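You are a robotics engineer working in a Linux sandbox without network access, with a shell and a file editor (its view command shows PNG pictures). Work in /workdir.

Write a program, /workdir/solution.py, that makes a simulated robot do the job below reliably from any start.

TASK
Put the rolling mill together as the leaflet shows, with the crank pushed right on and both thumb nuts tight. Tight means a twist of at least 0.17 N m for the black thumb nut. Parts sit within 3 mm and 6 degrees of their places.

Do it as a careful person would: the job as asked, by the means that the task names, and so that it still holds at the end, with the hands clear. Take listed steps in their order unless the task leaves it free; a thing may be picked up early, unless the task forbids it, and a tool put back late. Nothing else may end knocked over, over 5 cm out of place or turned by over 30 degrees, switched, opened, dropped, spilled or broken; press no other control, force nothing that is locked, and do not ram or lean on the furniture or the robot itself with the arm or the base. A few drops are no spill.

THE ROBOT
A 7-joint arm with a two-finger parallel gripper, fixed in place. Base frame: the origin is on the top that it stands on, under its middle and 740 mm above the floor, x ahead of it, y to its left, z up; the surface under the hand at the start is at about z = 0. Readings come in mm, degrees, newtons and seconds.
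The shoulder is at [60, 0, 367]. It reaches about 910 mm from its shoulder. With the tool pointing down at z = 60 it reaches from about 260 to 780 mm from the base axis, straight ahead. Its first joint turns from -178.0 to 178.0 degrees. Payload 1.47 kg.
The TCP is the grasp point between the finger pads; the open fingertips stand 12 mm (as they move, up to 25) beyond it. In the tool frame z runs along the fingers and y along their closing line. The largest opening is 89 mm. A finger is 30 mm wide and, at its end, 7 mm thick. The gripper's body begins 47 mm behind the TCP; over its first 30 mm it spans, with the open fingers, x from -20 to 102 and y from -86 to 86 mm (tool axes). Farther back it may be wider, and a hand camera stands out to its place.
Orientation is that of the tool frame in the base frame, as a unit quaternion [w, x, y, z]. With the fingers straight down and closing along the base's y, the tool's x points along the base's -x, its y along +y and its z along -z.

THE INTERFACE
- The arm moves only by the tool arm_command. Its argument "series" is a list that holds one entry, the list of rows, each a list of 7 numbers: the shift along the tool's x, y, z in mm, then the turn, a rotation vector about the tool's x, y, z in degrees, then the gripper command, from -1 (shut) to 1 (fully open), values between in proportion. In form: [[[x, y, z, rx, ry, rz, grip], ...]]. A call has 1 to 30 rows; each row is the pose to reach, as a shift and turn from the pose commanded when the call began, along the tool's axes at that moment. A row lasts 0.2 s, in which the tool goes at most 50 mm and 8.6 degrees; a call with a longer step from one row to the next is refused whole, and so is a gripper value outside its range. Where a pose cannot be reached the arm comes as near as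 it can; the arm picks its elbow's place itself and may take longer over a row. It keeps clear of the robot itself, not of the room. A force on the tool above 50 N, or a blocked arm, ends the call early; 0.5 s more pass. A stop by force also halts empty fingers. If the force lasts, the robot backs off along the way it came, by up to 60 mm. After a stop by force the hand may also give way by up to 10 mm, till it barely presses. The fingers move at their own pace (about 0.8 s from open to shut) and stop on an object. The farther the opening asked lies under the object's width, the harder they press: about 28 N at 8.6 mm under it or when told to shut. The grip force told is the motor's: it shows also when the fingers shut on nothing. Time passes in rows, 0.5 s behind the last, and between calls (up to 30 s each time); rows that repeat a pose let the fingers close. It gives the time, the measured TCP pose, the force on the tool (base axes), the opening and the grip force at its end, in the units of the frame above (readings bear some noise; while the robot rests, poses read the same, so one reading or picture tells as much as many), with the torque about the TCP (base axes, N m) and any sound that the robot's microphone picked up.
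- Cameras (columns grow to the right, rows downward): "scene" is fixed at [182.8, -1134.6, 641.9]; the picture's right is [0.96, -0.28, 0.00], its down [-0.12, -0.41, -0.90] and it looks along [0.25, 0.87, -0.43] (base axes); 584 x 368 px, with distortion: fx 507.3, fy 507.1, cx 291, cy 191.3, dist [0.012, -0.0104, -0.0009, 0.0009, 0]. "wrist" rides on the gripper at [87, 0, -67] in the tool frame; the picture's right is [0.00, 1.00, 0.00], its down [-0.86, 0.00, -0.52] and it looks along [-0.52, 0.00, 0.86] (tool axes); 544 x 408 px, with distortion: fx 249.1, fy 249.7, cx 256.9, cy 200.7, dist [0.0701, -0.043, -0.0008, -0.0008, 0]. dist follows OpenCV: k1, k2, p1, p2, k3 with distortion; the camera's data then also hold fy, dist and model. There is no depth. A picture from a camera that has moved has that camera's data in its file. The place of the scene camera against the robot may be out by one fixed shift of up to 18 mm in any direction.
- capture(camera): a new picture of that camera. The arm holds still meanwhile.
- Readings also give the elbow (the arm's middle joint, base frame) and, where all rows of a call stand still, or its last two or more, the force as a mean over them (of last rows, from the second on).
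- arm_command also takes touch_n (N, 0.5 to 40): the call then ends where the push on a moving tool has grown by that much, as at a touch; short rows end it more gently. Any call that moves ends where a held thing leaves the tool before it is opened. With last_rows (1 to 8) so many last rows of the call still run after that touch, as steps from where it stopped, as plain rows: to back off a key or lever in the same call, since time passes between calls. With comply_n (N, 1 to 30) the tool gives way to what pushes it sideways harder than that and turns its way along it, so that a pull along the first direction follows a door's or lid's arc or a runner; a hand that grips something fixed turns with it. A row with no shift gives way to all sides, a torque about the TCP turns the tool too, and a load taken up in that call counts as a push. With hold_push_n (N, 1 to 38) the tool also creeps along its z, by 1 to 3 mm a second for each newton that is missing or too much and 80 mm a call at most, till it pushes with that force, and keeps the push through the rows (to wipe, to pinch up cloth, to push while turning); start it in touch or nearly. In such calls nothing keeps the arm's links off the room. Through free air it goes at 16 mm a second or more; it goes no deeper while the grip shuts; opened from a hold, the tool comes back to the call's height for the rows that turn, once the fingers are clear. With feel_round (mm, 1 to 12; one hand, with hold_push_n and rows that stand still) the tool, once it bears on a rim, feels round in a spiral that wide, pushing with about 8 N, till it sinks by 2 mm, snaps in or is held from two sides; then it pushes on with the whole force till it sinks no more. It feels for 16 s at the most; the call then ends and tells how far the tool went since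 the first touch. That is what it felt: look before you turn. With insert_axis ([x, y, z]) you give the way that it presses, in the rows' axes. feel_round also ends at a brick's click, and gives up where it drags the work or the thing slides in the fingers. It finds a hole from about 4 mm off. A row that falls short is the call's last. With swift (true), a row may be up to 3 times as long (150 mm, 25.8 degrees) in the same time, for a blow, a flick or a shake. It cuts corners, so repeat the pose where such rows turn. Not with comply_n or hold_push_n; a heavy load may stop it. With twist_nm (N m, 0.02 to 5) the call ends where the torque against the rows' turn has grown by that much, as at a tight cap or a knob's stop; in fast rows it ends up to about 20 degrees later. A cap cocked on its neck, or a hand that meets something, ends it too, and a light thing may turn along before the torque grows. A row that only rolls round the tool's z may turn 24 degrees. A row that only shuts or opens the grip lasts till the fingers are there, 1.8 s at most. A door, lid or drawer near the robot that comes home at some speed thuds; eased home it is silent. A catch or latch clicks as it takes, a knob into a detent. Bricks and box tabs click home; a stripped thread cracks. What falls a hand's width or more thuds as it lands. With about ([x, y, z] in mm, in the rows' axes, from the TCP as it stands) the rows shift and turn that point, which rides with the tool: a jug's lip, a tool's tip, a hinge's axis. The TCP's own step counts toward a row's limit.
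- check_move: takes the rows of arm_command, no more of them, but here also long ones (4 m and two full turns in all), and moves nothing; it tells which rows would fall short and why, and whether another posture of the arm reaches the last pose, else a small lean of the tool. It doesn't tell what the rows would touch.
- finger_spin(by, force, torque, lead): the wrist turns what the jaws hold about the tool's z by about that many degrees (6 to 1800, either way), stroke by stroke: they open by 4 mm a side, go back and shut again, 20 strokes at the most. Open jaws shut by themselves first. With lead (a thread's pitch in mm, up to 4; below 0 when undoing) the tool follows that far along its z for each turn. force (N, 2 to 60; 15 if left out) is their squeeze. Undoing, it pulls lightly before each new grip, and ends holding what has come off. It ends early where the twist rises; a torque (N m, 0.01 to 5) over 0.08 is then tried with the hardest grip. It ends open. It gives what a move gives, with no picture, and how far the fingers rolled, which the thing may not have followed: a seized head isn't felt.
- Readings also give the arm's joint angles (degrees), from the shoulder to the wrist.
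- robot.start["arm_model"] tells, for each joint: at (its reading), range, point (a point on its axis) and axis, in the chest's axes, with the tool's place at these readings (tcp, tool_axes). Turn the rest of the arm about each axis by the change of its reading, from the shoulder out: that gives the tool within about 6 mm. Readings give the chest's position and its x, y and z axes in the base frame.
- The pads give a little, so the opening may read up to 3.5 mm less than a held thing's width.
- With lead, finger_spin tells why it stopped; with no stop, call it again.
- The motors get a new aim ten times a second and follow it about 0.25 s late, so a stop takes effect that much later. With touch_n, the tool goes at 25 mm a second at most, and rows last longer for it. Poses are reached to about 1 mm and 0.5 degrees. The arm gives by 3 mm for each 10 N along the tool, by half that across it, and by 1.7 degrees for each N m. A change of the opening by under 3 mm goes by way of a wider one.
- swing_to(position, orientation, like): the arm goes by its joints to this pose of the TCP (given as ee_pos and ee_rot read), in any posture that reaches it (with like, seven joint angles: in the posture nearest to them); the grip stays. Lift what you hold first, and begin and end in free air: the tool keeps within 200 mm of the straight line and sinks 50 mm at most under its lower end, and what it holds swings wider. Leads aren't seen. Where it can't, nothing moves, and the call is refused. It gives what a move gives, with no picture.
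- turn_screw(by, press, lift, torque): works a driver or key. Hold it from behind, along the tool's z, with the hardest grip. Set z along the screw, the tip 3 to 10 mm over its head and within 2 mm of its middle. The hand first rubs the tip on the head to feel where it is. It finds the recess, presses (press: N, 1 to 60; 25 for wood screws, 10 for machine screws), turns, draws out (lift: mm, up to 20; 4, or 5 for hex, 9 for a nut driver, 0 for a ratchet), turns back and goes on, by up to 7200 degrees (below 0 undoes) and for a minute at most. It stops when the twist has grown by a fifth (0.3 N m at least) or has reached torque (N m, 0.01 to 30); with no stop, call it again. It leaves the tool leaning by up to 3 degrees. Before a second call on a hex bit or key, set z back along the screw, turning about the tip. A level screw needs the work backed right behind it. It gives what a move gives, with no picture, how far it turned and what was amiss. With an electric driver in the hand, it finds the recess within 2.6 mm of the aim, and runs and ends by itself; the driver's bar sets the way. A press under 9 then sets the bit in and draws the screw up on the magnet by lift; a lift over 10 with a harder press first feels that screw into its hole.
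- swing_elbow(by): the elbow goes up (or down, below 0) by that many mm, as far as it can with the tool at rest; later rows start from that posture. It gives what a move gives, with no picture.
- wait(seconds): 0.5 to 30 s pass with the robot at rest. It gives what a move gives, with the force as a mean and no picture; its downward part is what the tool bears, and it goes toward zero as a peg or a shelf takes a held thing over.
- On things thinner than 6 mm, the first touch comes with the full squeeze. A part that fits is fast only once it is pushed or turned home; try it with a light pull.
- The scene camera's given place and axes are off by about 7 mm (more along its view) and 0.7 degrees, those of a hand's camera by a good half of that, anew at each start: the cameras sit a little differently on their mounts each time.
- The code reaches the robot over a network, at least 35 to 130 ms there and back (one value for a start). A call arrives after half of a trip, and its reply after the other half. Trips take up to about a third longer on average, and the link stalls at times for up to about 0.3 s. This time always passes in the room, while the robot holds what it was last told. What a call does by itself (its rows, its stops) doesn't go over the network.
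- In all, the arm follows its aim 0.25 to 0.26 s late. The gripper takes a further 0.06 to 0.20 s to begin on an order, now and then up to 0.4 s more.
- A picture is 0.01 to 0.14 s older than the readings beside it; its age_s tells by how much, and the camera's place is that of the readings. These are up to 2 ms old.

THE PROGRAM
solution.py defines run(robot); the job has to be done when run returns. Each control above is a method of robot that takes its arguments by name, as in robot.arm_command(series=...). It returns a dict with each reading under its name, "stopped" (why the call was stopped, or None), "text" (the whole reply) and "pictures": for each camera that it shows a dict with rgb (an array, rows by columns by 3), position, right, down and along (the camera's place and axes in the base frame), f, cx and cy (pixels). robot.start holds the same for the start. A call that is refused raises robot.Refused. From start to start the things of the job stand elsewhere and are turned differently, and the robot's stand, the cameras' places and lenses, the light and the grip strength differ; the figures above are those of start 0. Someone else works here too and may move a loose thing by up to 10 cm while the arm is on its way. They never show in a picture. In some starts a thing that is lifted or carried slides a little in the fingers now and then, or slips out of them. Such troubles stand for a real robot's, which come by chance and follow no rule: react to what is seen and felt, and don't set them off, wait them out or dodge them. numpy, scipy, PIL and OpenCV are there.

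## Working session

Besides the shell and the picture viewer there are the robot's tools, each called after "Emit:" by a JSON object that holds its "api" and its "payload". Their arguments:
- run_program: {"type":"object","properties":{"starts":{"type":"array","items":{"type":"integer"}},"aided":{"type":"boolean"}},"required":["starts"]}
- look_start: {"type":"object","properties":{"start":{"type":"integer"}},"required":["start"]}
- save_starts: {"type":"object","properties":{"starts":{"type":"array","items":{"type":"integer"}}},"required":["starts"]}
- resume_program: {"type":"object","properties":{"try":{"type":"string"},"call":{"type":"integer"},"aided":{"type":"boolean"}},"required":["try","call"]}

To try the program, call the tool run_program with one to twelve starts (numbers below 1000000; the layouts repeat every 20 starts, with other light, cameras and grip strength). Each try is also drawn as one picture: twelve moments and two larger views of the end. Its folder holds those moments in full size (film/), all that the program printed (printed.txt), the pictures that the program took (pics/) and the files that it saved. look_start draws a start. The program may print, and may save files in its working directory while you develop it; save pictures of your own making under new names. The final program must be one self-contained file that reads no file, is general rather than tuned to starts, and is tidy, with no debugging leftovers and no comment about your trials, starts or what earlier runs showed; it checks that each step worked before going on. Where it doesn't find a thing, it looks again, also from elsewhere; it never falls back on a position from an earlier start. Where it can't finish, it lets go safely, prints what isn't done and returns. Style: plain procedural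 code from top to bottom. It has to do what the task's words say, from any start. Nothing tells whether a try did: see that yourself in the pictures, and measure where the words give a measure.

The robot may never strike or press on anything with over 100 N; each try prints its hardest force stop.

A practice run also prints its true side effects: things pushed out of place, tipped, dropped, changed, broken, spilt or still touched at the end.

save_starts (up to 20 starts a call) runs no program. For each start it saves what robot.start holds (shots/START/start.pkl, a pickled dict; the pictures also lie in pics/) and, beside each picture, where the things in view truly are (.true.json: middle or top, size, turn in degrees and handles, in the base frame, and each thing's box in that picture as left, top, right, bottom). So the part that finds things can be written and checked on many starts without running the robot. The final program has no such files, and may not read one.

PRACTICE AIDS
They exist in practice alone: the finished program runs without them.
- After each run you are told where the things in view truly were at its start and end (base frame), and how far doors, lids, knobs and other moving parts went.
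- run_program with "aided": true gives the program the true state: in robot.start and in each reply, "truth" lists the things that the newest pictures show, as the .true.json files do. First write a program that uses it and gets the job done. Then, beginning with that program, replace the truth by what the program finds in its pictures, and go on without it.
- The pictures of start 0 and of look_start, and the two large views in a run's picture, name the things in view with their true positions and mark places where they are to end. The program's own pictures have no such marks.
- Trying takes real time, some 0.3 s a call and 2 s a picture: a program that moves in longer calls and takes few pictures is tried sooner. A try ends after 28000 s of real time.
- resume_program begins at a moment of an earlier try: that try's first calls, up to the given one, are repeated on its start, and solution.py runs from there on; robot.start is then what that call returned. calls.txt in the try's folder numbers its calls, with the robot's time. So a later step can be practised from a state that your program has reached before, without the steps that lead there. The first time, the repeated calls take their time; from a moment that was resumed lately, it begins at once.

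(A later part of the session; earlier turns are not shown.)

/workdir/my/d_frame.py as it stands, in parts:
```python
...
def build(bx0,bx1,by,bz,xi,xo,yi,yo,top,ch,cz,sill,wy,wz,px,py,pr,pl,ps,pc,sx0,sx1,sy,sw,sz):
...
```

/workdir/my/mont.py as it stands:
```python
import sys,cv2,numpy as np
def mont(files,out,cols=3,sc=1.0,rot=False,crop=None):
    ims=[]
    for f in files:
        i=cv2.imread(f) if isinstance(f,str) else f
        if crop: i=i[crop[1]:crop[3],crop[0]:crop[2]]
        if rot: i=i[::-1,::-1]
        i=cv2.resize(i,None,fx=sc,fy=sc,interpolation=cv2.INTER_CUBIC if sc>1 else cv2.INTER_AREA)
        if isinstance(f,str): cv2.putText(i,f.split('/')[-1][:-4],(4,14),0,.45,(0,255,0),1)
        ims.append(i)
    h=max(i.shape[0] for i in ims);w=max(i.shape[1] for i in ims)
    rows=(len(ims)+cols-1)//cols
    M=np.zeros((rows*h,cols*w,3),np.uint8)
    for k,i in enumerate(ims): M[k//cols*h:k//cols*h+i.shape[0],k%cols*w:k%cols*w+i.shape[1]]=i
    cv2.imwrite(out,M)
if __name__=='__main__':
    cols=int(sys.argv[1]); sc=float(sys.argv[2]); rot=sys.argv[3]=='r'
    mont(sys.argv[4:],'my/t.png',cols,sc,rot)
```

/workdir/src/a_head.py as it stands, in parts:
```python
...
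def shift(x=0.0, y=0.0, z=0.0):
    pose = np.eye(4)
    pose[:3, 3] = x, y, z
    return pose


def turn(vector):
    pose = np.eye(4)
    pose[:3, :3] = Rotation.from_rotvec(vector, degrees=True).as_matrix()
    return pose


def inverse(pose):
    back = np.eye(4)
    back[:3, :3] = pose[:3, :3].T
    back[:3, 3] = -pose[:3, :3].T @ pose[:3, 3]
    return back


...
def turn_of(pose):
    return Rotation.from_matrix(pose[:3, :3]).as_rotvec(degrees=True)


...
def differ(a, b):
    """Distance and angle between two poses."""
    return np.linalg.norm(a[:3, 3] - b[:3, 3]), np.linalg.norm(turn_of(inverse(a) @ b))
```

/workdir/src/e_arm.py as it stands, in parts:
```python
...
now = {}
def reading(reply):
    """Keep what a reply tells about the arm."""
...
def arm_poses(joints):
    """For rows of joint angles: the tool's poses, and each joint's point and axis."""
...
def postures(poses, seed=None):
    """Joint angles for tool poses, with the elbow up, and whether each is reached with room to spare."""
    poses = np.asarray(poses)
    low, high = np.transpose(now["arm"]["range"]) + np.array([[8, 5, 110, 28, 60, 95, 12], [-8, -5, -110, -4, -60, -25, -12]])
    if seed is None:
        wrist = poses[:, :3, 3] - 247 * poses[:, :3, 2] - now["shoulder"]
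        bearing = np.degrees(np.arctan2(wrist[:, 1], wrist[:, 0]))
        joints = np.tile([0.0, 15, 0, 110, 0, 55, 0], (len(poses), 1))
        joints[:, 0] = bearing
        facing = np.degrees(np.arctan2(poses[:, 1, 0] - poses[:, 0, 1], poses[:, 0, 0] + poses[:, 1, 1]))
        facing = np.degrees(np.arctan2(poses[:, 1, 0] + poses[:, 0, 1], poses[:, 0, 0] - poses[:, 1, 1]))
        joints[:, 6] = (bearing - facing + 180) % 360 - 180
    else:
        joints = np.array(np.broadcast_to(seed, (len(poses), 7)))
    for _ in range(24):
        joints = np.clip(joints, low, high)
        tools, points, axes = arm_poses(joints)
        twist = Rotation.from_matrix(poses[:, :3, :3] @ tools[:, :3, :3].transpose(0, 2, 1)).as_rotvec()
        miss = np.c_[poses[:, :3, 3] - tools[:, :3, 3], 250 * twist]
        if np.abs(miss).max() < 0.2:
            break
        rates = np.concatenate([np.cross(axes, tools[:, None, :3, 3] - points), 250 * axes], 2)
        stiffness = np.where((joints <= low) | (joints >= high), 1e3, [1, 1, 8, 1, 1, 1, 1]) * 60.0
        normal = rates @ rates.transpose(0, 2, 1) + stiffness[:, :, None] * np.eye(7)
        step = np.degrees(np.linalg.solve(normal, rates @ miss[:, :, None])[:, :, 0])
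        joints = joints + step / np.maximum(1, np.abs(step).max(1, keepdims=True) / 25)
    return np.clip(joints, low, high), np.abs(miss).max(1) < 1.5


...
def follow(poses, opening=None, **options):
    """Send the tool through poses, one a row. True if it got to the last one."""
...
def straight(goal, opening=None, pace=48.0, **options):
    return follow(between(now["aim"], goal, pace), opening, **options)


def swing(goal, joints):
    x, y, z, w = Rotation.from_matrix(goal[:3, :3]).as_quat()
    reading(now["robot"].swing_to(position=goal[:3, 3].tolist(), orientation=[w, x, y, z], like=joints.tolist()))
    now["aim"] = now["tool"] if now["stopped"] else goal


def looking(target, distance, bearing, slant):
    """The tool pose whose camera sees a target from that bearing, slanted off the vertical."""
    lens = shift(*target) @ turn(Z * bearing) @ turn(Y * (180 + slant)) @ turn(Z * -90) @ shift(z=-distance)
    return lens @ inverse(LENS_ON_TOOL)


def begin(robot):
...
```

```bash
cd /workdir && python3 - <<'E'
import pickle, json, numpy as np
s=pickle.load(open('shots/0/start.pkl','rb'))
print({k:v for k,v in s.items() if k not in('pictures','text','truth')})
print(s['text'])
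print(open('shots/0/pics/000_wrist.true.json').read()[:1500])
E
ls shots/0 shots/0/pics; cat my/e3.py
```

```text
{'stopped': None, 'clock': 0.0, 'ee_pos': [451.0, 103.4, 347.9], 'ee_rot': [0.0, 0.0, 1.0, 0.0], 'ft_force': [-0.9, -0.5, -0.5], 'ft_torque': [0.04, -0.03, 0.0], 'finger_gap': 88.8, 'gripper_force': 0.0, 'joint angles': [94.3, -39.6, -64.3, 124.9, -36.0, 77.6, -134.8], 'elbow': [123.2, -165.6, 607.7], 'chest position': [-0.3, -0.1, 366.9], 'chest axes': [[1.0, 0.0, 0.0], [0.0, 1.0, 0.0], [0.0, 0.0, 1.0]], 'arm_model': {'at': [94.34, -39.57, -64.34, 124.95, -36.02, 77.56, -134.79], 'range': [[-175.0, 175.0], [-116.0, 118.0], [-175.0, 175.0], [-3.0, 181.0], [-175.0, 175.0], [-95.0, 178.0], [-175.0, 175.0]], 'point': [[60.0, 0.0, 0.0], [60.0, 0.0, 0.0], [74.1, -186.1, 225.9], [120.0, -165.0, 240.4], [397.6, 49.6, 227.8], [397.6, 49.6, 227.8], [451.2, 103.5, 130.8]], 'axis': [[0.0, 0.0, 1.0], [-0.9971, -0.0757, 0.0], [0.0482, -0.6351, 0.7709], [-0.4844, 0.6601, 0.5741], [0.6884, 0.6926, -0.2155], [-0.7093, 0.705, -0.0002], [0.0001, -0.0002, -1.0]], 'slides': [False, False, False, False, False, False, False], 'tcp': [451.2, 103.5, -19.0], 'tool_axes': [[-1.0, 0.0007, -0.0001], [0.0007, 1.0, -0.0002], [0.0001, -0.0002, -1.0]]}}
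clock: 0.0
ee_pos: [451.0, 103.4, 347.9]
ee_rot: [0.0, 0.0, 1.0, 0.0]
ft_force: [-0.9, -0.5, -0.5]
ft_torque: [0.04, -0.03, 0.0]
finger_gap: 88.8
gripper_force: 0.0
joint angles: [94.3, -39.6, -64.3, 124.9, -36.0, 77.6, -134.8]
elbow: [123.2, -165.6, 607.7]
chest position: [-0.3, -0.1, 366.9]
chest axes: [[1.0, 0.0, 0.0], [0.0, 1.0, 0.0], [0.0, 0.0, 1.0]]
{"time_s": 0.0, "things": [{"name": "rolling mill frame", "centre": [527.0, 38.0, 74.0], "size": [146.0, 124.0, 148.0], "yaw": 48.0, "tilt": 0, "foot_top_z": [0.0, 148.0], "box": [161, 96, 274, 236]}, {"name": "bronze bearing block", "centre": [308.0, -263.0, 24.0], "size": [24.0, 34.0, 31.0], "yaw": -111.0, "tilt": 0, "foot_top_z": [8.0, 39.0], "box": [-53, -26, -9, 25]}, {"name": "bronze bearing block", "centre": [267.0, -351.0, 16.0], "size": [24.0, 34.0, 31.0], "yaw": -9.0, "tilt": 0, "foot_top_z": [0.0, 31.0]}, {"name": "bronze bearing block", "centre": [424.0, 161.0, 16.0], "size": [24.0, 34.0, 31.0], "yaw": -18.0, "tilt": 0, "foot_top_z": [0.0, 31.0], "box": [281, 77, 313, 105]}, {"name": "bronze bearing block", "centre": [425.0, -71.0, 24.0], "size": [24.0, 34.0, 31.0], "yaw": -41.0, "tilt": 0, "foot_top_z": [8.0, 39.0], "box": [112, 74, 152, 109]}, {"name": "long shaft roller", "centre": [243.0, -50.0, 28.0], "size": [144.0, 30.0, 30.0], "yaw": 46.0, "tilt": 11, "foot_top_z": [10.0, 46.0], "box": [134, -62, 169, -31]}, {"name": "steel pressure block", "centre": [381.0, -180.0, 14.0], "size": [24.0, 34.0, 12.0], "yaw": -39.0, "tilt": 0, "foot_top_z": [8.0, 20.0], "box": [28, 37, 65, 71]}, {"name": "grooved roller", "centre": [280.0, -105.0, 28.0], "size": [116.0, 30.0, 30.0], "yaw": 46.0, "tilt": 11, "foot_top_z": [10.0, 46.0], "box": [40, -60, 119, 1]}, {"name": "steel pressure block", "centre": [336.0, 26.0, 14.0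], "size": [24.0, 34.0, 12.0], "yaw": 155.0, "tilt": 0
shots/0:
pics
start.pkl

shots/0/pics:
000_scene.json
000_scene.png
000_scene.true.json
000_wrist.json
000_wrist.png
000_wrist.true.json
def handpts():
    P=[]
    for x in(-15,15):
        for y in(-55,-44,44,55):
            for z in(12,-10,-30): P.append([x,y,z])
    for x in(-40,0,40):
        for y in(-86,-40,0,40,86):
            for z in(-47,-90,-140,-190): P.append([x,y,z])
    for x in(70,105):
        for y in(-25,25):
            for z in(-47,-90): P.append([x,y,z])
    return np.array(P,float)
def clear(p,R,things):
    X=p+handpts()@R.T
    if X[:,2].min()<25: return False
    for t in things:
        c=np.array(t['centre']); r=np.hypot(*t['size'][:2])/2 if t['tilt']<45 else max(t['size'])/2+10
        if ((np.hypot(*(X-c)[:,:2].T)<r+12)&(X[:,2]<t['foot_top_z'][1]+12)).any(): return False
    BL=np.array([327.7,54.7,4]);BR=np.array([664.6,297.6,4]);TL=np.array([245.4,172.4,262.5])
    u=unit(BR-BL);v=unit(TL-BL);N=unit(np.cross(u,v))
    Y=X-BL
    if ((Y@N<25)&(Y@u>-30)&(Y@u<445)&(X[:,2]<300)).any(): return False
    return True
def reach(p,R):
    w=p-R[:,2]*247-[60,0,367]; 
    a=w@R[:,2]; b=np.linalg.norm(w-a*R[:,2])
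    return np.hypot(a,b-76)<635 and np.linalg.norm(w)>230
def run(robot):
    init(robot)
    things=THINGS
    go([S['p'][0],S['p'][1],400])
    log=[]
    def view(name,T,az,el,d):
        e=np.radians(el);a=np.radians(az)
        h=np.array([np.cos(a),np.sin(a),0]); dirv=h*np.sin(e)+np.array([0,0,-np.cos(e)])
        p,R=lookpose(np.array(T)-dirv*d,T,h*np.cos(e)+np.array([0,0,np.sin(e)]))
        if not clear(p,R,things) or not reach(p,R): print('skip',name,az,el); return
        try:
            if S['p'][2]<260: go([S['p'][0],S['p'][1],260]) if reach(np.array([S['p'][0],S['p'][1],260]),S['R']) else go(S['p']-S['R'][:,2]*150)
            q=np.array([p[0],p[1],max(260,p[2])])
            if not reach(q,R): q=p-R[:,2]*150
            swing(q,R)
        except robot.Refused as ex: print('refused',name,az,el,str(ex)[:100]); return
        r=go(p,R,hold=3)
        if r['stopped']: st(); return
        pic=snap(); log.append((name,az,el,d,pic,r['ee_pos'],r['ee_rot'],r['joint angles']))
    by=lambda n,i=0:[t for t in things if t['name']==n][i]
    f=by('rolling mill frame')
    for k in range(4):
        view('frame',np.array(f['centre'])+[0,0,20],f['yaw']+90*k+20,35,210)
        view('frame',np.array(f['centre'])+[0,0,0],f['yaw']+90*k,65,215)
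    view('frame',np.array(f['centre'])+[0,0,60],f['yaw']-90,0,160)
    view('frame',np.array(f['centre'])+[0,0,60],f['yaw']-180,0,160)
    for n,i,views in [('bronze bearing block',1,[(0,0),(0,65),(90,65),(-45,40),(200,40),(270,65)]),('steel pressure block',1,[(0,0),(0,62),(90,62),(45,35)]),
        ('yellow gear guard',0,[(0,0),(0,65),(180,65),(90,65),(135,50),(200,75),(-45,50)]),('grooved roller',0,[(90,0),(90,55),(270,55),(180,55),(0,55),(90,30)]),('long shaft roller',0,[(90,0),(270,50),(180,50),(90,45)]),
        ('mill top plate',0,[(103,0),(180,10),(90,55),(180,55),(135,35),(225,35)]),('brass adjusting gear',0,[(-45,12),(-45,35),(0,62),(-90,62)]),('black thumb nut',0,[(0,0),(0,40),(-40,66)]),
        ('red adjusting handle',0,[(110,35),(90,65),(135,65)]),('rolling mill crank',0,[(90,62),(120,45),(110,70),(65,60)])]:
        t=by(n,i)
        for az,el in views:
            view(n,np.array(t['centre'])+([0,0,25] if 'guard' in n and el<30 else 0),t['yaw']+az,el,175 if 'guard' in n else 150 if 'plate' in n or 'roller' in n or el>50 else 140)
    pickle.dump(log,open('log.pkl','wb'))
    print(len(log))
```

```bash
cd /workdir && python3 - <<'E'
s=open('src/e_arm.py').read()
s=s.replace("        facing = np.degrees(np.arctan2(poses[:, 1, 0] - poses[:, 0, 1], poses[:, 0, 0] + poses[:, 1, 1]))\n","")
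s=s.replace("[[8, 5, 110, 28, 60, 95, 12], [-8, -5, -110, -4, -60, -25, -12]]","[[8, 5, 110, 28, 60, 25, 12], [-8, -5, -110, -4, -60, -25, -12]]")
open('src/e_arm.py','w').write(s)
E
cat > my/build.sh <<'E'
#!/bin/bash
# usage: build.sh piece...   (concatenates into solution.py)
cd /workdir; cat "$@" > solution.py; python3 -m py_compile solution.py && wc -l solution.py
E
chmod +x my/build.sh
cat > my/m_survey.py <<'E'


def run(robot):
    import pickle
    begin(robot)
    views = [(330, 22, (-70, -30, 10, 50, 90)), (540, 8, (85, 55, 25, -5, -35, -65)), (720, -3, (-52, -26, 0, 26, 52, 78))]
    log = []
    first = True
    straight(shift(z=max(0, 360 - now["tool"][2, 3])) @ now["aim"])
    for r, slant, azs in views:
        for az in azs:
            lens = np.array([60 + r * np.cos(np.radians(az)), r * np.sin(np.radians(az)), 430])
            pose = looking(lens, 0, az, slant)
            q, ok = postures([pose])
            if not ok[0]:
                print("no ik", r, az); continue
            if first:
                swing(pose, q[0]); first = False
            else:
                straight(pose)
            rep = reading(robot.capture(camera="wrist"))
            log.append(rep["pictures"]["wrist"])
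            print(r, az, rep["clock"], np.round(differ(pose, now["tool"]), 2), q[0].round(), now["joints"].round(), now["stopped"])
    pickle.dump(dict(pics=[{k: v for k, v in p.items() if k != "rgb"} for p in log], truth=robot.start.get("truth")), open("log.pkl", "wb"))
E
my/build.sh src/a_head.py src/b_solid.py src/e_arm.py my/m_survey.py
python3 - <<'E'
import pickle
exec(open('/workdir/solution.py').read())
class R: pass
r=R(); r.start=pickle.load(open('/workdir/shots/0/start.pkl','rb')); begin(r)
for rr,slant,azs in [(330, 22, (-70, 10, 90)), (540, 8, (85, -65)), (720, -3, (-52, 78))]:
    for az in azs:
        lens = np.array([60 + rr * np.cos(np.radians(az)), rr * np.sin(np.radians(az)), 430]); pose = looking(lens, 0, az, slant)
        q,ok=postures([pose]); print(pose[:3,3].round(),q[0].round(),ok)
for s in range(20):
    if s!=17: d=pickle.load(open(f'/workdir/shots/{s}/start.pkl','rb')); print(s,d['ee_pos'],d['ee_rot'],d['chest position'],d['joint angles'])
E
```

```text
294 solution.py
[ 147. -239.  350.] [-70. -55.  -0. 157.  -0.  69.   0.] [ True]
[311.  44. 350.] [ 10. -55.   0. 157.   0.  69.   0.] [ True]
[ 60. 255. 350.] [ 90. -55.   0. 157.   0.  69.  -0.] [ True]
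[102. 484. 334.] [ 85. -11.   0. 136.   0.  32.  -0.] [ True]
[ 266. -441.  334.] [-65. -11.  -0. 136.  -0.  32.   0.] [ True]
[ 482. -540.  326.] [-52.  22.  -0. 103.  -0.  21.   0.] [ True]
[203. 671. 326.] [ 78.  22.   0. 103.   0.  21.  -0.] [ True]
0 [451.0, 103.4, 347.9] [0.0, 0.0, 1.0, 0.0] [-0.3, -0.1, 366.9] [94.3, -39.6, -64.3, 124.9, -36.0, 77.6, -134.8]
1 [246.5, 371.2, 319.9] [0.0, 0.0, 1.0, 0.0] [0.0, -0.0, 367.0] [56.7, -9.8, 6.3, 128.6, 1.2, 61.1, -117.7]
2 [282.8, 324.8, 338.0] [0.0, 0.0, 1.0, 0.0] [0.1, 0.1, 367.1] [47.7, -15.0, 7.3, 130.6, 2.1, 64.3, -126.2]
3 [331.9, -218.6, 309.6] [0.0, 0.0, 1.0, 0.0] [0.1, 0.2, 367.1] [-51.0, -22.9, 11.2, 141.9, 5.0, 60.7, 136.9]
4 [458.0, 67.2, 318.2] [0.0, 0.0, 1.0, 0.0] [0.1, -0.1, 367.0] [89.1, -38.9, -67.2, 128.7, -37.3, 72.8, -139.8]
5 [461.9, 266.6, 371.4] [0.0, 0.0, 1.0, 0.0] [-0.1, -0.0, 367.1] [26.0, 1.0, 7.6, 108.5, -0.1, 70.5, -146.3]
6 [494.0, 8.5, 356.2] [0.0, 0.0, 1.0, 0.0] [-0.1, 0.0, 367.1] [88.3, -37.4, -70.8, 118.3, -35.9, 78.4, -149.8]
7 [456.2, -78.9, 309.1] [0.0, -0.001, 1.0, 0.0] [-0.0, 0.2, 367.0] [-99.8, -54.0, 69.6, 127.9, 50.0, 82.0, 128.4]
8 [460.9, -41.6, 274.5] [0.0, 0.0, 1.0, 0.0] [-0.1, 0.0, 367.1] [77.3, -41.2, -73.7, 132.7, -43.0, 68.0, -152.2]
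9 [379.8, 243.7, 376.3] [0.0, 0.0, 1.0, 0.0] [0.2, -0.0, 367.0] [46.5, -14.7, -8.2, 123.9, -2.2, 70.6, -140.7]
10 [399.8, -17.1, 347.0] [0.0, 0.0, 1.0, 0.0] [-0.0, -0.1, 367.1] [74.6, -58.8, -55.2, 134.7, -44.6, 89.0, -141.1]
11 [403.6, -226.3, 368.2] [0.0, 0.0, 1.0, 0.0] [-0.2, 0.0, 367.0] [-55.8, -13.4, 20.4, 123.3, 5.0, 69.4, 142.4]
12 [65.8, 523.8, 274.7] [0.0, 0.0, 1.0, 0.0] [-0.2, -0.1, 367.1] [83.5, 13.2, 6.3, 109.4, -1.7, 57.5, -89.4]
13 [280.7, -336.3, 335.5] [0.0, 0.0, 1.0, 0.0] [0.1, 0.1, 367.0] [-62.7, -13.2, 5.6, 129.3, 1.4, 63.8, 122.1]
14 [343.5, 99.7, 361.9] [0.0, 0.0, 1.0, 0.0] [-0.2, -0.0, 366.9] [55.1, -40.6, -28.0, 141.7, -18.3, 76.1, -142.3]
15 [404.9, 161.3, 361.0] [0.0, 0.0, 1.0, 0.0] [-0.0, -0.1, 366.9] [73.6, -25.5, -41.7, 129.3, -17.6, 71.2, -139.3]
16 [439.1, -147.0, 318.0] [0.001, -0.001, 1.0, 0.0] [0.1, 0.1, 367.1] [-109.2, -51.8, 69.1, 126.7, 47.9, 81.6, 119.9]
18 [438.9, 146.9, 323.7] [0.0, 0.0, 1.0, 0.0] [0.1, -0.2, 366.9] [57.7, -14.3, -34.1, 129.8, -9.0, 62.3, -151.4]
19 [454.2, -89.9, 298.9] [0.0, -0.001, 1.0, 0.0] [-0.1, 0.2, 367.0] [-101.7, -54.4, 70.9, 128.9, 51.1, 80.9, 126.4]
```

```bash
cd /workdir && sed -i 's/max(0, 360 - now/max(0, 410 - now/' my/m_survey.py && my/build.sh src/a_head.py src/b_solid.py src/e_arm.py my/m_survey.py
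```

```text
294 solution.py
```

Emit:
{"api": "run_program", "payload": {"starts": [0,5], "aided": true}}

```text
start 0: the program crashed; ended at 1 s after 2 calls; force stops 0; side effects: none; picture: runs/009_start0/film.png
truly, at the start (base frame, mm): rolling mill frame middle [527.0, 38.0, 74.0], turned 48.0 degrees; bronze bearing block middle [308.0, -263.0, 24.0], turned -111.0 degrees; bronze bearing block middle [267.0, -351.0, 16.0], turned -9.0 degrees; bronze bearing block middle [424.0, 161.0, 16.0], turned -18.0 degrees; bronze bearing block middle [425.0, -71.0, 24.0], turned -41.0 degrees; long shaft roller middle [243.0, -50.0, 28.0], turned 46.0 degrees; steel pressure block middle [381.0, -180.0, 14.0], turned -39.0 degrees; grooved roller middle [280.0, -105.0, 28.0], turned 46.0 degrees; steel pressure block middle [336.0, 26.0, 14.0], turned 155.0 degrees; yellow gear guard middle [412.0, 77.0, 9.0], turned -15.0 degrees; mill top plate middle [525.0, 234.0, 26.0], turned 135.0 degrees; brass adjusting gear middle [646.0, 136.0, 21.0], turned 45.0 degrees; brass adjusting gear middle [706.0, 196.0, 21.0], turned 45.0 degrees; red adjusting handle middle [763.0, 405.0, 12.0], turned 142.0 degrees; rolling mill crank middle [768.0, 258.0, 37.0], turned 21.0 degrees; black thumb nut middle [638.0, -5.0, 8.0], turned -97.0 degrees
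truly, at the end (base frame, mm): rolling mill frame middle [527.0, 38.0, 74.0], turned 48.0 degrees; bronze bearing block middle [308.0, -263.0, 24.0], turned -111.0 degrees; bronze bearing block middle [267.0, -351.0, 16.0], turned -9.0 degrees; bronze bearing block middle [424.0, 161.0, 16.0], turned -18.0 degrees; bronze bearing block middle [425.0, -71.0, 24.0], turned -41.0 degrees; long shaft roller middle [243.0, -50.0, 28.0], turned 46.0 degrees; steel pressure block middle [381.0, -180.0, 14.0], turned -39.0 degrees; grooved roller middle [280.0, -105.0, 28.0], turned 46.0 degrees; steel pressure block middle [336.0, 26.0, 14.0], turned 155.0 degrees; yellow gear guard middle [412.0, 77.0, 9.0], turned -15.0 degrees; mill top plate middle [525.0, 234.0, 26.0], turned 135.0 degrees; brass adjusting gear middle [646.0, 136.0, 21.0], turned 45.0 degrees; brass adjusting gear middle [706.0, 196.0, 21.0], turned 45.0 degrees; red adjusting handle middle [763.0, 405.0, 12.0], turned 142.0 degrees; rolling mill crank middle [768.0, 258.0, 37.0], turned 21.0 degrees; black thumb nut middle [638.0, -5.0, 8.0], turned -97.0 degrees
Traceback (most recent call last):
  File "solution.py", line 288, in run
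    swing(pose, q[0]); first = False
    ~~~~~^^^^^^^^^^^^
  File "solution.py", line 252, in swing
    reading(now["robot"].swing_to(position=goal[:3, 3].tolist(), orientation=[w, x, y, z], like=joints.tolist()))
            ~~~~~~~~~~~~~~~~~~~~~^^^^^^^^^^^^^^^^^^^^^^^^^^^^^^^^^^^^^^^^^^^^^^^^^^^^^^^^^^^^^^^^^^^^^^^^^^^^^^^
Refused: it found no way there; nothing moved

start 5: the program crashed; ended at 1 s after 2 calls; force stops 0; side effects: none; picture: runs/009_start5/film.png
truly, at the start (base frame, mm): rolling mill frame middle [518.0, -30.0, 74.0], turned 64.0 degrees; bronze bearing block middle [447.0, -161.0, 20.0], turned -80.0 degrees; bronze bearing block middle [158.0, -225.0, 24.0], turned -61.0 degrees; bronze bearing block middle [238.0, -236.0, 24.0], turned -69.0 degrees; bronze bearing block middle [274.0, -342.0, 21.0], turned -145.0 degrees; long shaft roller middle [178.0, -76.0, 28.0], turned 45.0 degrees; steel pressure block middle [382.0, -238.0, 11.0], turned -97.0 degrees; grooved roller middle [214.0, -132.0, 28.0], turned 45.0 degrees; steel pressure block middle [325.0, -198.0, 14.0], turned -169.0 degrees; yellow gear guard middle [261.0, 52.0, 13.0], turned -160.0 degrees; mill top plate middle [405.0, 112.0, 12.0], turned 136.0 degrees; brass adjusting gear middle [577.0, 154.0, 21.0], turned 35.0 degrees; brass adjusting gear middle [647.0, 203.0, 21.0], turned 35.0 degrees; red adjusting handle middle [650.0, 408.0, 34.0], turned 56.0 degrees; rolling mill crank middle [669.0, 317.0, 37.0], turned -168.0 degrees; black thumb nut middle [666.0, 91.0, 16.0], turned -9.0 degrees
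truly, at the end (base frame, mm): rolling mill frame middle [518.0, -30.0, 74.0], turned 64.0 degrees; bronze bearing block middle [447.0, -161.0, 20.0], turned -80.0 degrees; bronze bearing block middle [158.0, -225.0, 24.0], turned -61.0 degrees; bronze bearing block middle [238.0, -236.0, 24.0], turned -69.0 degrees; bronze bearing block middle [274.0, -342.0, 21.0], turned -145.0 degrees; long shaft roller middle [178.0, -76.0, 28.0], turned 45.0 degrees; steel pressure block middle [382.0, -238.0, 11.0], turned -97.0 degrees; grooved roller middle [214.0, -132.0, 28.0], turned 45.0 degrees; steel pressure block middle [325.0, -198.0, 14.0], turned -169.0 degrees; yellow gear guard middle [261.0, 52.0, 13.0], turned -160.0 degrees; mill top plate middle [405.0, 112.0, 12.0], turned 136.0 degrees; brass adjusting gear middle [577.0, 154.0, 21.0], turned 35.0 degrees; brass adjusting gear middle [647.0, 203.0, 21.0], turned 35.0 degrees; red adjusting handle middle [650.0, 408.0, 34.0], turned 56.0 degrees; rolling mill crank middle [669.0, 317.0, 37.0], turned -168.0 degrees; black thumb nut middle [666.0, 91.0, 16.0], turned -9.0 degrees
Traceback (most recent call last):
  File "solution.py", line 288, in run
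    swing(pose, q[0]); first = False
    ~~~~~^^^^^^^^^^^^
  File "solution.py", line 252, in swing
    reading(now["robot"].swing_to(position=goal[:3, 3].tolist(), orientation=[w, x, y, z], like=joints.tolist()))
            ~~~~~~~~~~~~~~~~~~~~~^^^^^^^^^^^^^^^^^^^^^^^^^^^^^^^^^^^^^^^^^^^^^^^^^^^^^^^^^^^^^^^^^^^^^^^^^^^^^^^
Refused: it found no way there; nothing moved
```

```bash
cd /workdir
cat > my/m_survey.py <<'E'


def arc(q0, q1):
    fine = arm_poses(q0 + np.linspace(0, 1, 41)[:, None] * (q1 - q0))[0]
    n = int(np.ceil(max(max(d / 46, a / 8) for d, a in map(differ, fine, fine[1:])) * 40))
    return list(arm_poses(q0 + np.linspace(0, 1, n + 1)[:, None] * (q1 - q0))[0])


def travel(goal, q1):
    q0 = postures([now["aim"]], now["plan"])[0][0]
    way = arc(q0, q1)
    e0, e1 = inverse(way[0]) @ now["aim"], inverse(way[-1]) @ goal
    n = len(way) - 1
    part = lambda e, s: shift(*e[:3, 3] * s) @ turn(turn_of(e) * s)
    follow([p @ part(e0, 1 - k / n) @ part(e1, k / n) for k, p in enumerate(way)][1:])
    now["plan"] = q1


def run(robot):
    import pickle
    begin(robot)
    views = [(330, 22, (-70, -30, 10, 50, 90)), (540, 8, (85, 55, 25, -5, -35, -65)), (720, -3, (-52, -26, 0, 26, 52, 78))]
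    log = []
    straight(shift(z=max(0, 410 - now["tool"][2, 3])) @ now["aim"])
    d = now["tool"][:3, 3] - now["shoulder"]
    pose = looking(now["tool"][:3, 3], 0, np.degrees(np.arctan2(d[1], d[0])), 31.1)
    pose[:3, 3] = now["tool"][:3, 3]
    now["plan"] = postures([pose])[0][0]
    swing(pose, now["plan"])
    for r, slant, azs in views:
        for az in azs:
            lens = np.array([60 + r * np.cos(np.radians(az)), r * np.sin(np.radians(az)), 430])
            pose = looking(lens, 0, az, slant)
            q, ok = postures([pose])
            travel(pose, q[0])
            rep = reading(robot.capture(camera="wrist"))
            log.append(rep["pictures"]["wrist"])
            if az in (-70, 90, -65, 78): print(r, az, rep["clock"], np.round(differ(pose, now["tool"]), 2), q[0].round(), now["joints"].round(), now["stopped"])
    for yaw in (140, -140):
        pose = shift(500, 0, 400) @ turn(Z * (180 + yaw)) @ turn(Y * 180)
        q, ok = postures([pose])
        travel(pose, q[0])
        rep = reading(robot.capture(camera="wrist"))
        print(yaw, rep["clock"], np.round(differ(pose, now["tool"]), 2), q[0].round(), now["joints"].round(), now["stopped"])
    pickle.dump(dict(pics=[{k: v for k, v in p.items() if k != "rgb"} for p in log], truth=robot.start.get("truth")), open("log.pkl", "wb"))
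E
my/build.sh src/a_head.py src/b_solid.py src/e_arm.py my/m_survey.py
```

```text
315 solution.py
```

Emit:
{"api": "run_program", "payload": {"starts": [0,5], "aided": true}}

```text
start 0: the program crashed; ended at 8 s after 4 calls; force stops 0; side effects: none; picture: runs/010_start0/film.png
truly, at the start (base frame, mm): rolling mill frame middle [527.0, 38.0, 74.0], turned 48.0 degrees; bronze bearing block middle [308.0, -263.0, 24.0], turned -111.0 degrees; bronze bearing block middle [267.0, -351.0, 16.0], turned -9.0 degrees; bronze bearing block middle [424.0, 161.0, 16.0], turned -18.0 degrees; bronze bearing block middle [425.0, -71.0, 24.0], turned -41.0 degrees; long shaft roller middle [243.0, -50.0, 28.0], turned 46.0 degrees; steel pressure block middle [381.0, -180.0, 14.0], turned -39.0 degrees; grooved roller middle [280.0, -105.0, 28.0], turned 46.0 degrees; steel pressure block middle [336.0, 26.0, 14.0], turned 155.0 degrees; yellow gear guard middle [412.0, 77.0, 9.0], turned -15.0 degrees; mill top plate middle [525.0, 234.0, 26.0], turned 135.0 degrees; brass adjusting gear middle [646.0, 136.0, 21.0], turned 45.0 degrees; brass adjusting gear middle [706.0, 196.0, 21.0], turned 45.0 degrees; red adjusting handle middle [763.0, 405.0, 12.0], turned 142.0 degrees; rolling mill crank middle [768.0, 258.0, 37.0], turned 21.0 degrees; black thumb nut middle [638.0, -5.0, 8.0], turned -97.0 degrees
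truly, at the end (base frame, mm): rolling mill frame middle [527.0, 38.0, 74.0], turned 48.0 degrees; bronze bearing block middle [308.0, -263.0, 24.0], turned -111.0 degrees; bronze bearing block middle [267.0, -351.0, 16.0], turned -9.0 degrees; bronze bearing block middle [424.0, 161.0, 16.0], turned -18.0 degrees; bronze bearing block middle [425.0, -71.0, 24.0], turned -41.0 degrees; long shaft roller middle [243.0, -50.0, 28.0], turned 46.0 degrees; steel pressure block middle [381.0, -180.0, 14.0], turned -39.0 degrees; grooved roller middle [280.0, -105.0, 28.0], turned 46.0 degrees; steel pressure block middle [336.0, 26.0, 14.0], turned 155.0 degrees; yellow gear guard middle [412.0, 77.0, 9.0], turned -15.0 degrees; mill top plate middle [525.0, 234.0, 26.0], turned 135.0 degrees; brass adjusting gear middle [646.0, 136.0, 21.0], turned 45.0 degrees; brass adjusting gear middle [706.0, 196.0, 21.0], turned 45.0 degrees; red adjusting handle middle [763.0, 405.0, 12.0], turned 142.0 degrees; rolling mill crank middle [768.0, 258.0, 37.0], turned 21.0 degrees; black thumb nut middle [638.0, -5.0, 8.0], turned -97.0 degrees
Traceback (most recent call last):
  File "solution.py", line 306, in run
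    rep = reading(robot.capture(camera="wrist"))
  File "solution.py", line 167, in reading
    w, x, y, z = reply["ee_rot"]
                 ~~~~~^^^^^^^^^^
KeyError: 'ee_rot'

start 5: the program crashed; ended at 9 s after 4 calls; force stops 0; side effects: none; picture: runs/010_start5/film.png
truly, at the start (base frame, mm): rolling mill frame middle [518.0, -30.0, 74.0], turned 64.0 degrees; bronze bearing block middle [447.0, -161.0, 20.0], turned -80.0 degrees; bronze bearing block middle [158.0, -225.0, 24.0], turned -61.0 degrees; bronze bearing block middle [238.0, -236.0, 24.0], turned -69.0 degrees; bronze bearing block middle [274.0, -342.0, 21.0], turned -145.0 degrees; long shaft roller middle [178.0, -76.0, 28.0], turned 45.0 degrees; steel pressure block middle [382.0, -238.0, 11.0], turned -97.0 degrees; grooved roller middle [214.0, -132.0, 28.0], turned 45.0 degrees; steel pressure block middle [325.0, -198.0, 14.0], turned -169.0 degrees; yellow gear guard middle [261.0, 52.0, 13.0], turned -160.0 degrees; mill top plate middle [405.0, 112.0, 12.0], turned 136.0 degrees; brass adjusting gear middle [577.0, 154.0, 21.0], turned 35.0 degrees; brass adjusting gear middle [647.0, 203.0, 21.0], turned 35.0 degrees; red adjusting handle middle [650.0, 408.0, 34.0], turned 56.0 degrees; rolling mill crank middle [669.0, 317.0, 37.0], turned -168.0 degrees; black thumb nut middle [666.0, 91.0, 16.0], turned -9.0 degrees
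truly, at the end (base frame, mm): rolling mill frame middle [518.0, -30.0, 74.0], turned 64.0 degrees; bronze bearing block middle [447.0, -161.0, 20.0], turned -80.0 degrees; bronze bearing block middle [158.0, -225.0, 24.0], turned -61.0 degrees; bronze bearing block middle [238.0, -236.0, 24.0], turned -69.0 degrees; bronze bearing block middle [274.0, -342.0, 21.0], turned -145.0 degrees; long shaft roller middle [178.0, -76.0, 28.0], turned 45.0 degrees; steel pressure block middle [382.0, -238.0, 11.0], turned -97.0 degrees; grooved roller middle [214.0, -132.0, 28.0], turned 45.0 degrees; steel pressure block middle [325.0, -198.0, 14.0], turned -169.0 degrees; yellow gear guard middle [261.0, 52.0, 13.0], turned -160.0 degrees; mill top plate middle [405.0, 112.0, 12.0], turned 136.0 degrees; brass adjusting gear middle [577.0, 154.0, 21.0], turned 35.0 degrees; brass adjusting gear middle [647.0, 203.0, 21.0], turned 35.0 degrees; red adjusting handle middle [650.0, 408.0, 34.0], turned 56.0 degrees; rolling mill crank middle [669.0, 317.0, 37.0], turned -168.0 degrees; black thumb nut middle [666.0, 91.0, 16.0], turned -9.0 degrees
Traceback (most recent call last):
  File "solution.py", line 306, in run
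    rep = reading(robot.capture(camera="wrist"))
  File "solution.py", line 167, in reading
    w, x, y, z = reply["ee_rot"]
                 ~~~~~^^^^^^^^^^
KeyError: 'ee_rot'
```

```bash
cd /workdir && sed -i 's/rep = reading(robot.capture(camera="wrist"))/rep = robot.capture(camera="wrist")/; s/rep\["clock"\]/rep.get("clock"), list(rep) if yaw_of(pose) == 0 else ""/' my/m_survey.py && sed -i 's/, list(rep) if yaw_of(pose) == 0 else ""//' my/m_survey.py && echo '    print({k: v for k, v in rep.items() if k not in ("pictures", "truth")}, {k: v for k, v in log[-1].items() if k != "rgb"})' >> my/m_survey.py && my/build.sh src/a_head.py src/b_solid.py src/e_arm.py my/m_survey.py
```

```text
316 solution.py
```

Emit:
{"api": "run_program", "payload": {"starts": [0], "aided": true}}

```text
start 0: the program ran to its end; ended at 56 s after 42 calls; force stops 0; side effects: none; picture: runs/011_start0/film.png
truly, at the start (base frame, mm): rolling mill frame middle [527.0, 38.0, 74.0], turned 48.0 degrees; bronze bearing block middle [308.0, -263.0, 24.0], turned -111.0 degrees; bronze bearing block middle [267.0, -351.0, 16.0], turned -9.0 degrees; bronze bearing block middle [424.0, 161.0, 16.0], turned -18.0 degrees; bronze bearing block middle [425.0, -71.0, 24.0], turned -41.0 degrees; long shaft roller middle [243.0, -50.0, 28.0], turned 46.0 degrees; steel pressure block middle [381.0, -180.0, 14.0], turned -39.0 degrees; grooved roller middle [280.0, -105.0, 28.0], turned 46.0 degrees; steel pressure block middle [336.0, 26.0, 14.0], turned 155.0 degrees; yellow gear guard middle [412.0, 77.0, 9.0], turned -15.0 degrees; mill top plate middle [525.0, 234.0, 26.0], turned 135.0 degrees; brass adjusting gear middle [646.0, 136.0, 21.0], turned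 45.0 degrees; brass adjusting gear middle [706.0, 196.0, 21.0], turned 45.0 degrees; red adjusting handle middle [763.0, 405.0, 12.0], turned 142.0 degrees; rolling mill crank middle [768.0, 258.0, 37.0], turned 21.0 degrees; black thumb nut middle [638.0, -5.0, 8.0], turned -97.0 degrees
truly, at the end (base frame, mm): rolling mill frame middle [527.0, 38.0, 74.0], turned 48.0 degrees; bronze bearing block middle [308.0, -263.0, 24.0], turned -111.0 degrees; bronze bearing block middle [267.0, -351.0, 16.0], turned -9.0 degrees; bronze bearing block middle [424.0, 161.0, 16.0], turned -18.0 degrees; bronze bearing block middle [425.0, -71.0, 24.0], turned -41.0 degrees; long shaft roller middle [243.0, -50.0, 28.0], turned 46.0 degrees; steel pressure block middle [381.0, -180.0, 14.0], turned -39.0 degrees; grooved roller middle [280.0, -105.0, 28.0], turned 46.0 degrees; steel pressure block middle [336.0, 26.0, 14.0], turned 155.0 degrees; yellow gear guard middle [412.0, 77.0, 9.0], turned -15.0 degrees; mill top plate middle [525.0, 234.0, 26.0], turned 135.0 degrees; brass adjusting gear middle [646.0, 136.0, 21.0], turned 45.0 degrees; brass adjusting gear middle [706.0, 196.0, 21.0], turned 45.0 degrees; red adjusting handle middle [763.0, 405.0, 12.0], turned 142.0 degrees; rolling mill crank middle [768.0, 258.0, 37.0], turned 21.0 degrees; black thumb nut middle [638.0, -5.0, 8.0], turned -97.0 degrees
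330 -70 None [2.28 0.25] [-70. -55.  -0. 157.  -0.  69.   0.] [-38. -60. -24. 156. -24.  74.  24.] None
330 90 None [0.89 0.32] [ 90. -55.   0. 157.   0.  69.  -0.] [ 64. -59.  20. 156.  20.  73. -19.] None
540 -65 None [1.02 0.31] [-65. -11.  -0. 136.  -0.  32.   0.] [-33. -13. -31. 136. -12.  32.   9.] None
720 78 None [1.71 0.15] [ 78.  22.   0. 103.   0.  21.  -0.] [ 62.  23.  18. 103. -15.  22.  10.] None
140 None [1.53 0.26] [   0.   -8.   -0.  113.    0.   74. -140.] [   2.   -8.   -1.  114.   -0.   74. -140.] None
-140 None [1.37 0.26] [  0.  -8.  -0. 113.   0.  74. 140.] [-13.  -8.  12. 113.   2.  74. 139.] None
{'stopped': None, 'text': 'taken', 'taken': ''} {'position': array([211.6, 703.2, 430.2]), 'right': array([ 9.778e-01, -2.096e-01, -9.000e-04]), 'down': array([-0.2094, -0.9765, -0.052 ]), 'along': array([ 0.01  ,  0.051 , -0.9987]), 'f': 249.1, 'cx': 256.9, 'cy': 200.7, 'fy': 249.7, 'dist': array([ 0.0701, -0.043 , -0.0008, -0.0008,  0.    ]), 'model': 'radial', 'age_s': 0.055}
```

```bash
cd /workdir && python3 - <<'E'
s=open('my/m_survey.py').read()
import re
s=s[:s.index("    for yaw in (140")]+'    pickle.dump(dict(pics=[{k: v for k, v in p.items() if k != "rgb"} for p in log], truth=robot.start.get("truth")), open("log.pkl", "wb"))\n'
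s=s.replace("if az in (-70, 90, -65, 78): print","if now['stopped']: print")
open('my/m_survey.py','w').write(s)
E
my/build.sh src/a_head.py src/b_solid.py src/e_arm.py my/m_survey.py; ls runs/011_start0/pics | head -5; python3 my/mont.py 4 0.75 n runs/011_start0/pics/*wrist.png
```

```text
309 solution.py
000_scene.json
000_scene.png
000_wrist.json
000_wrist.png
005_wrist.json
```

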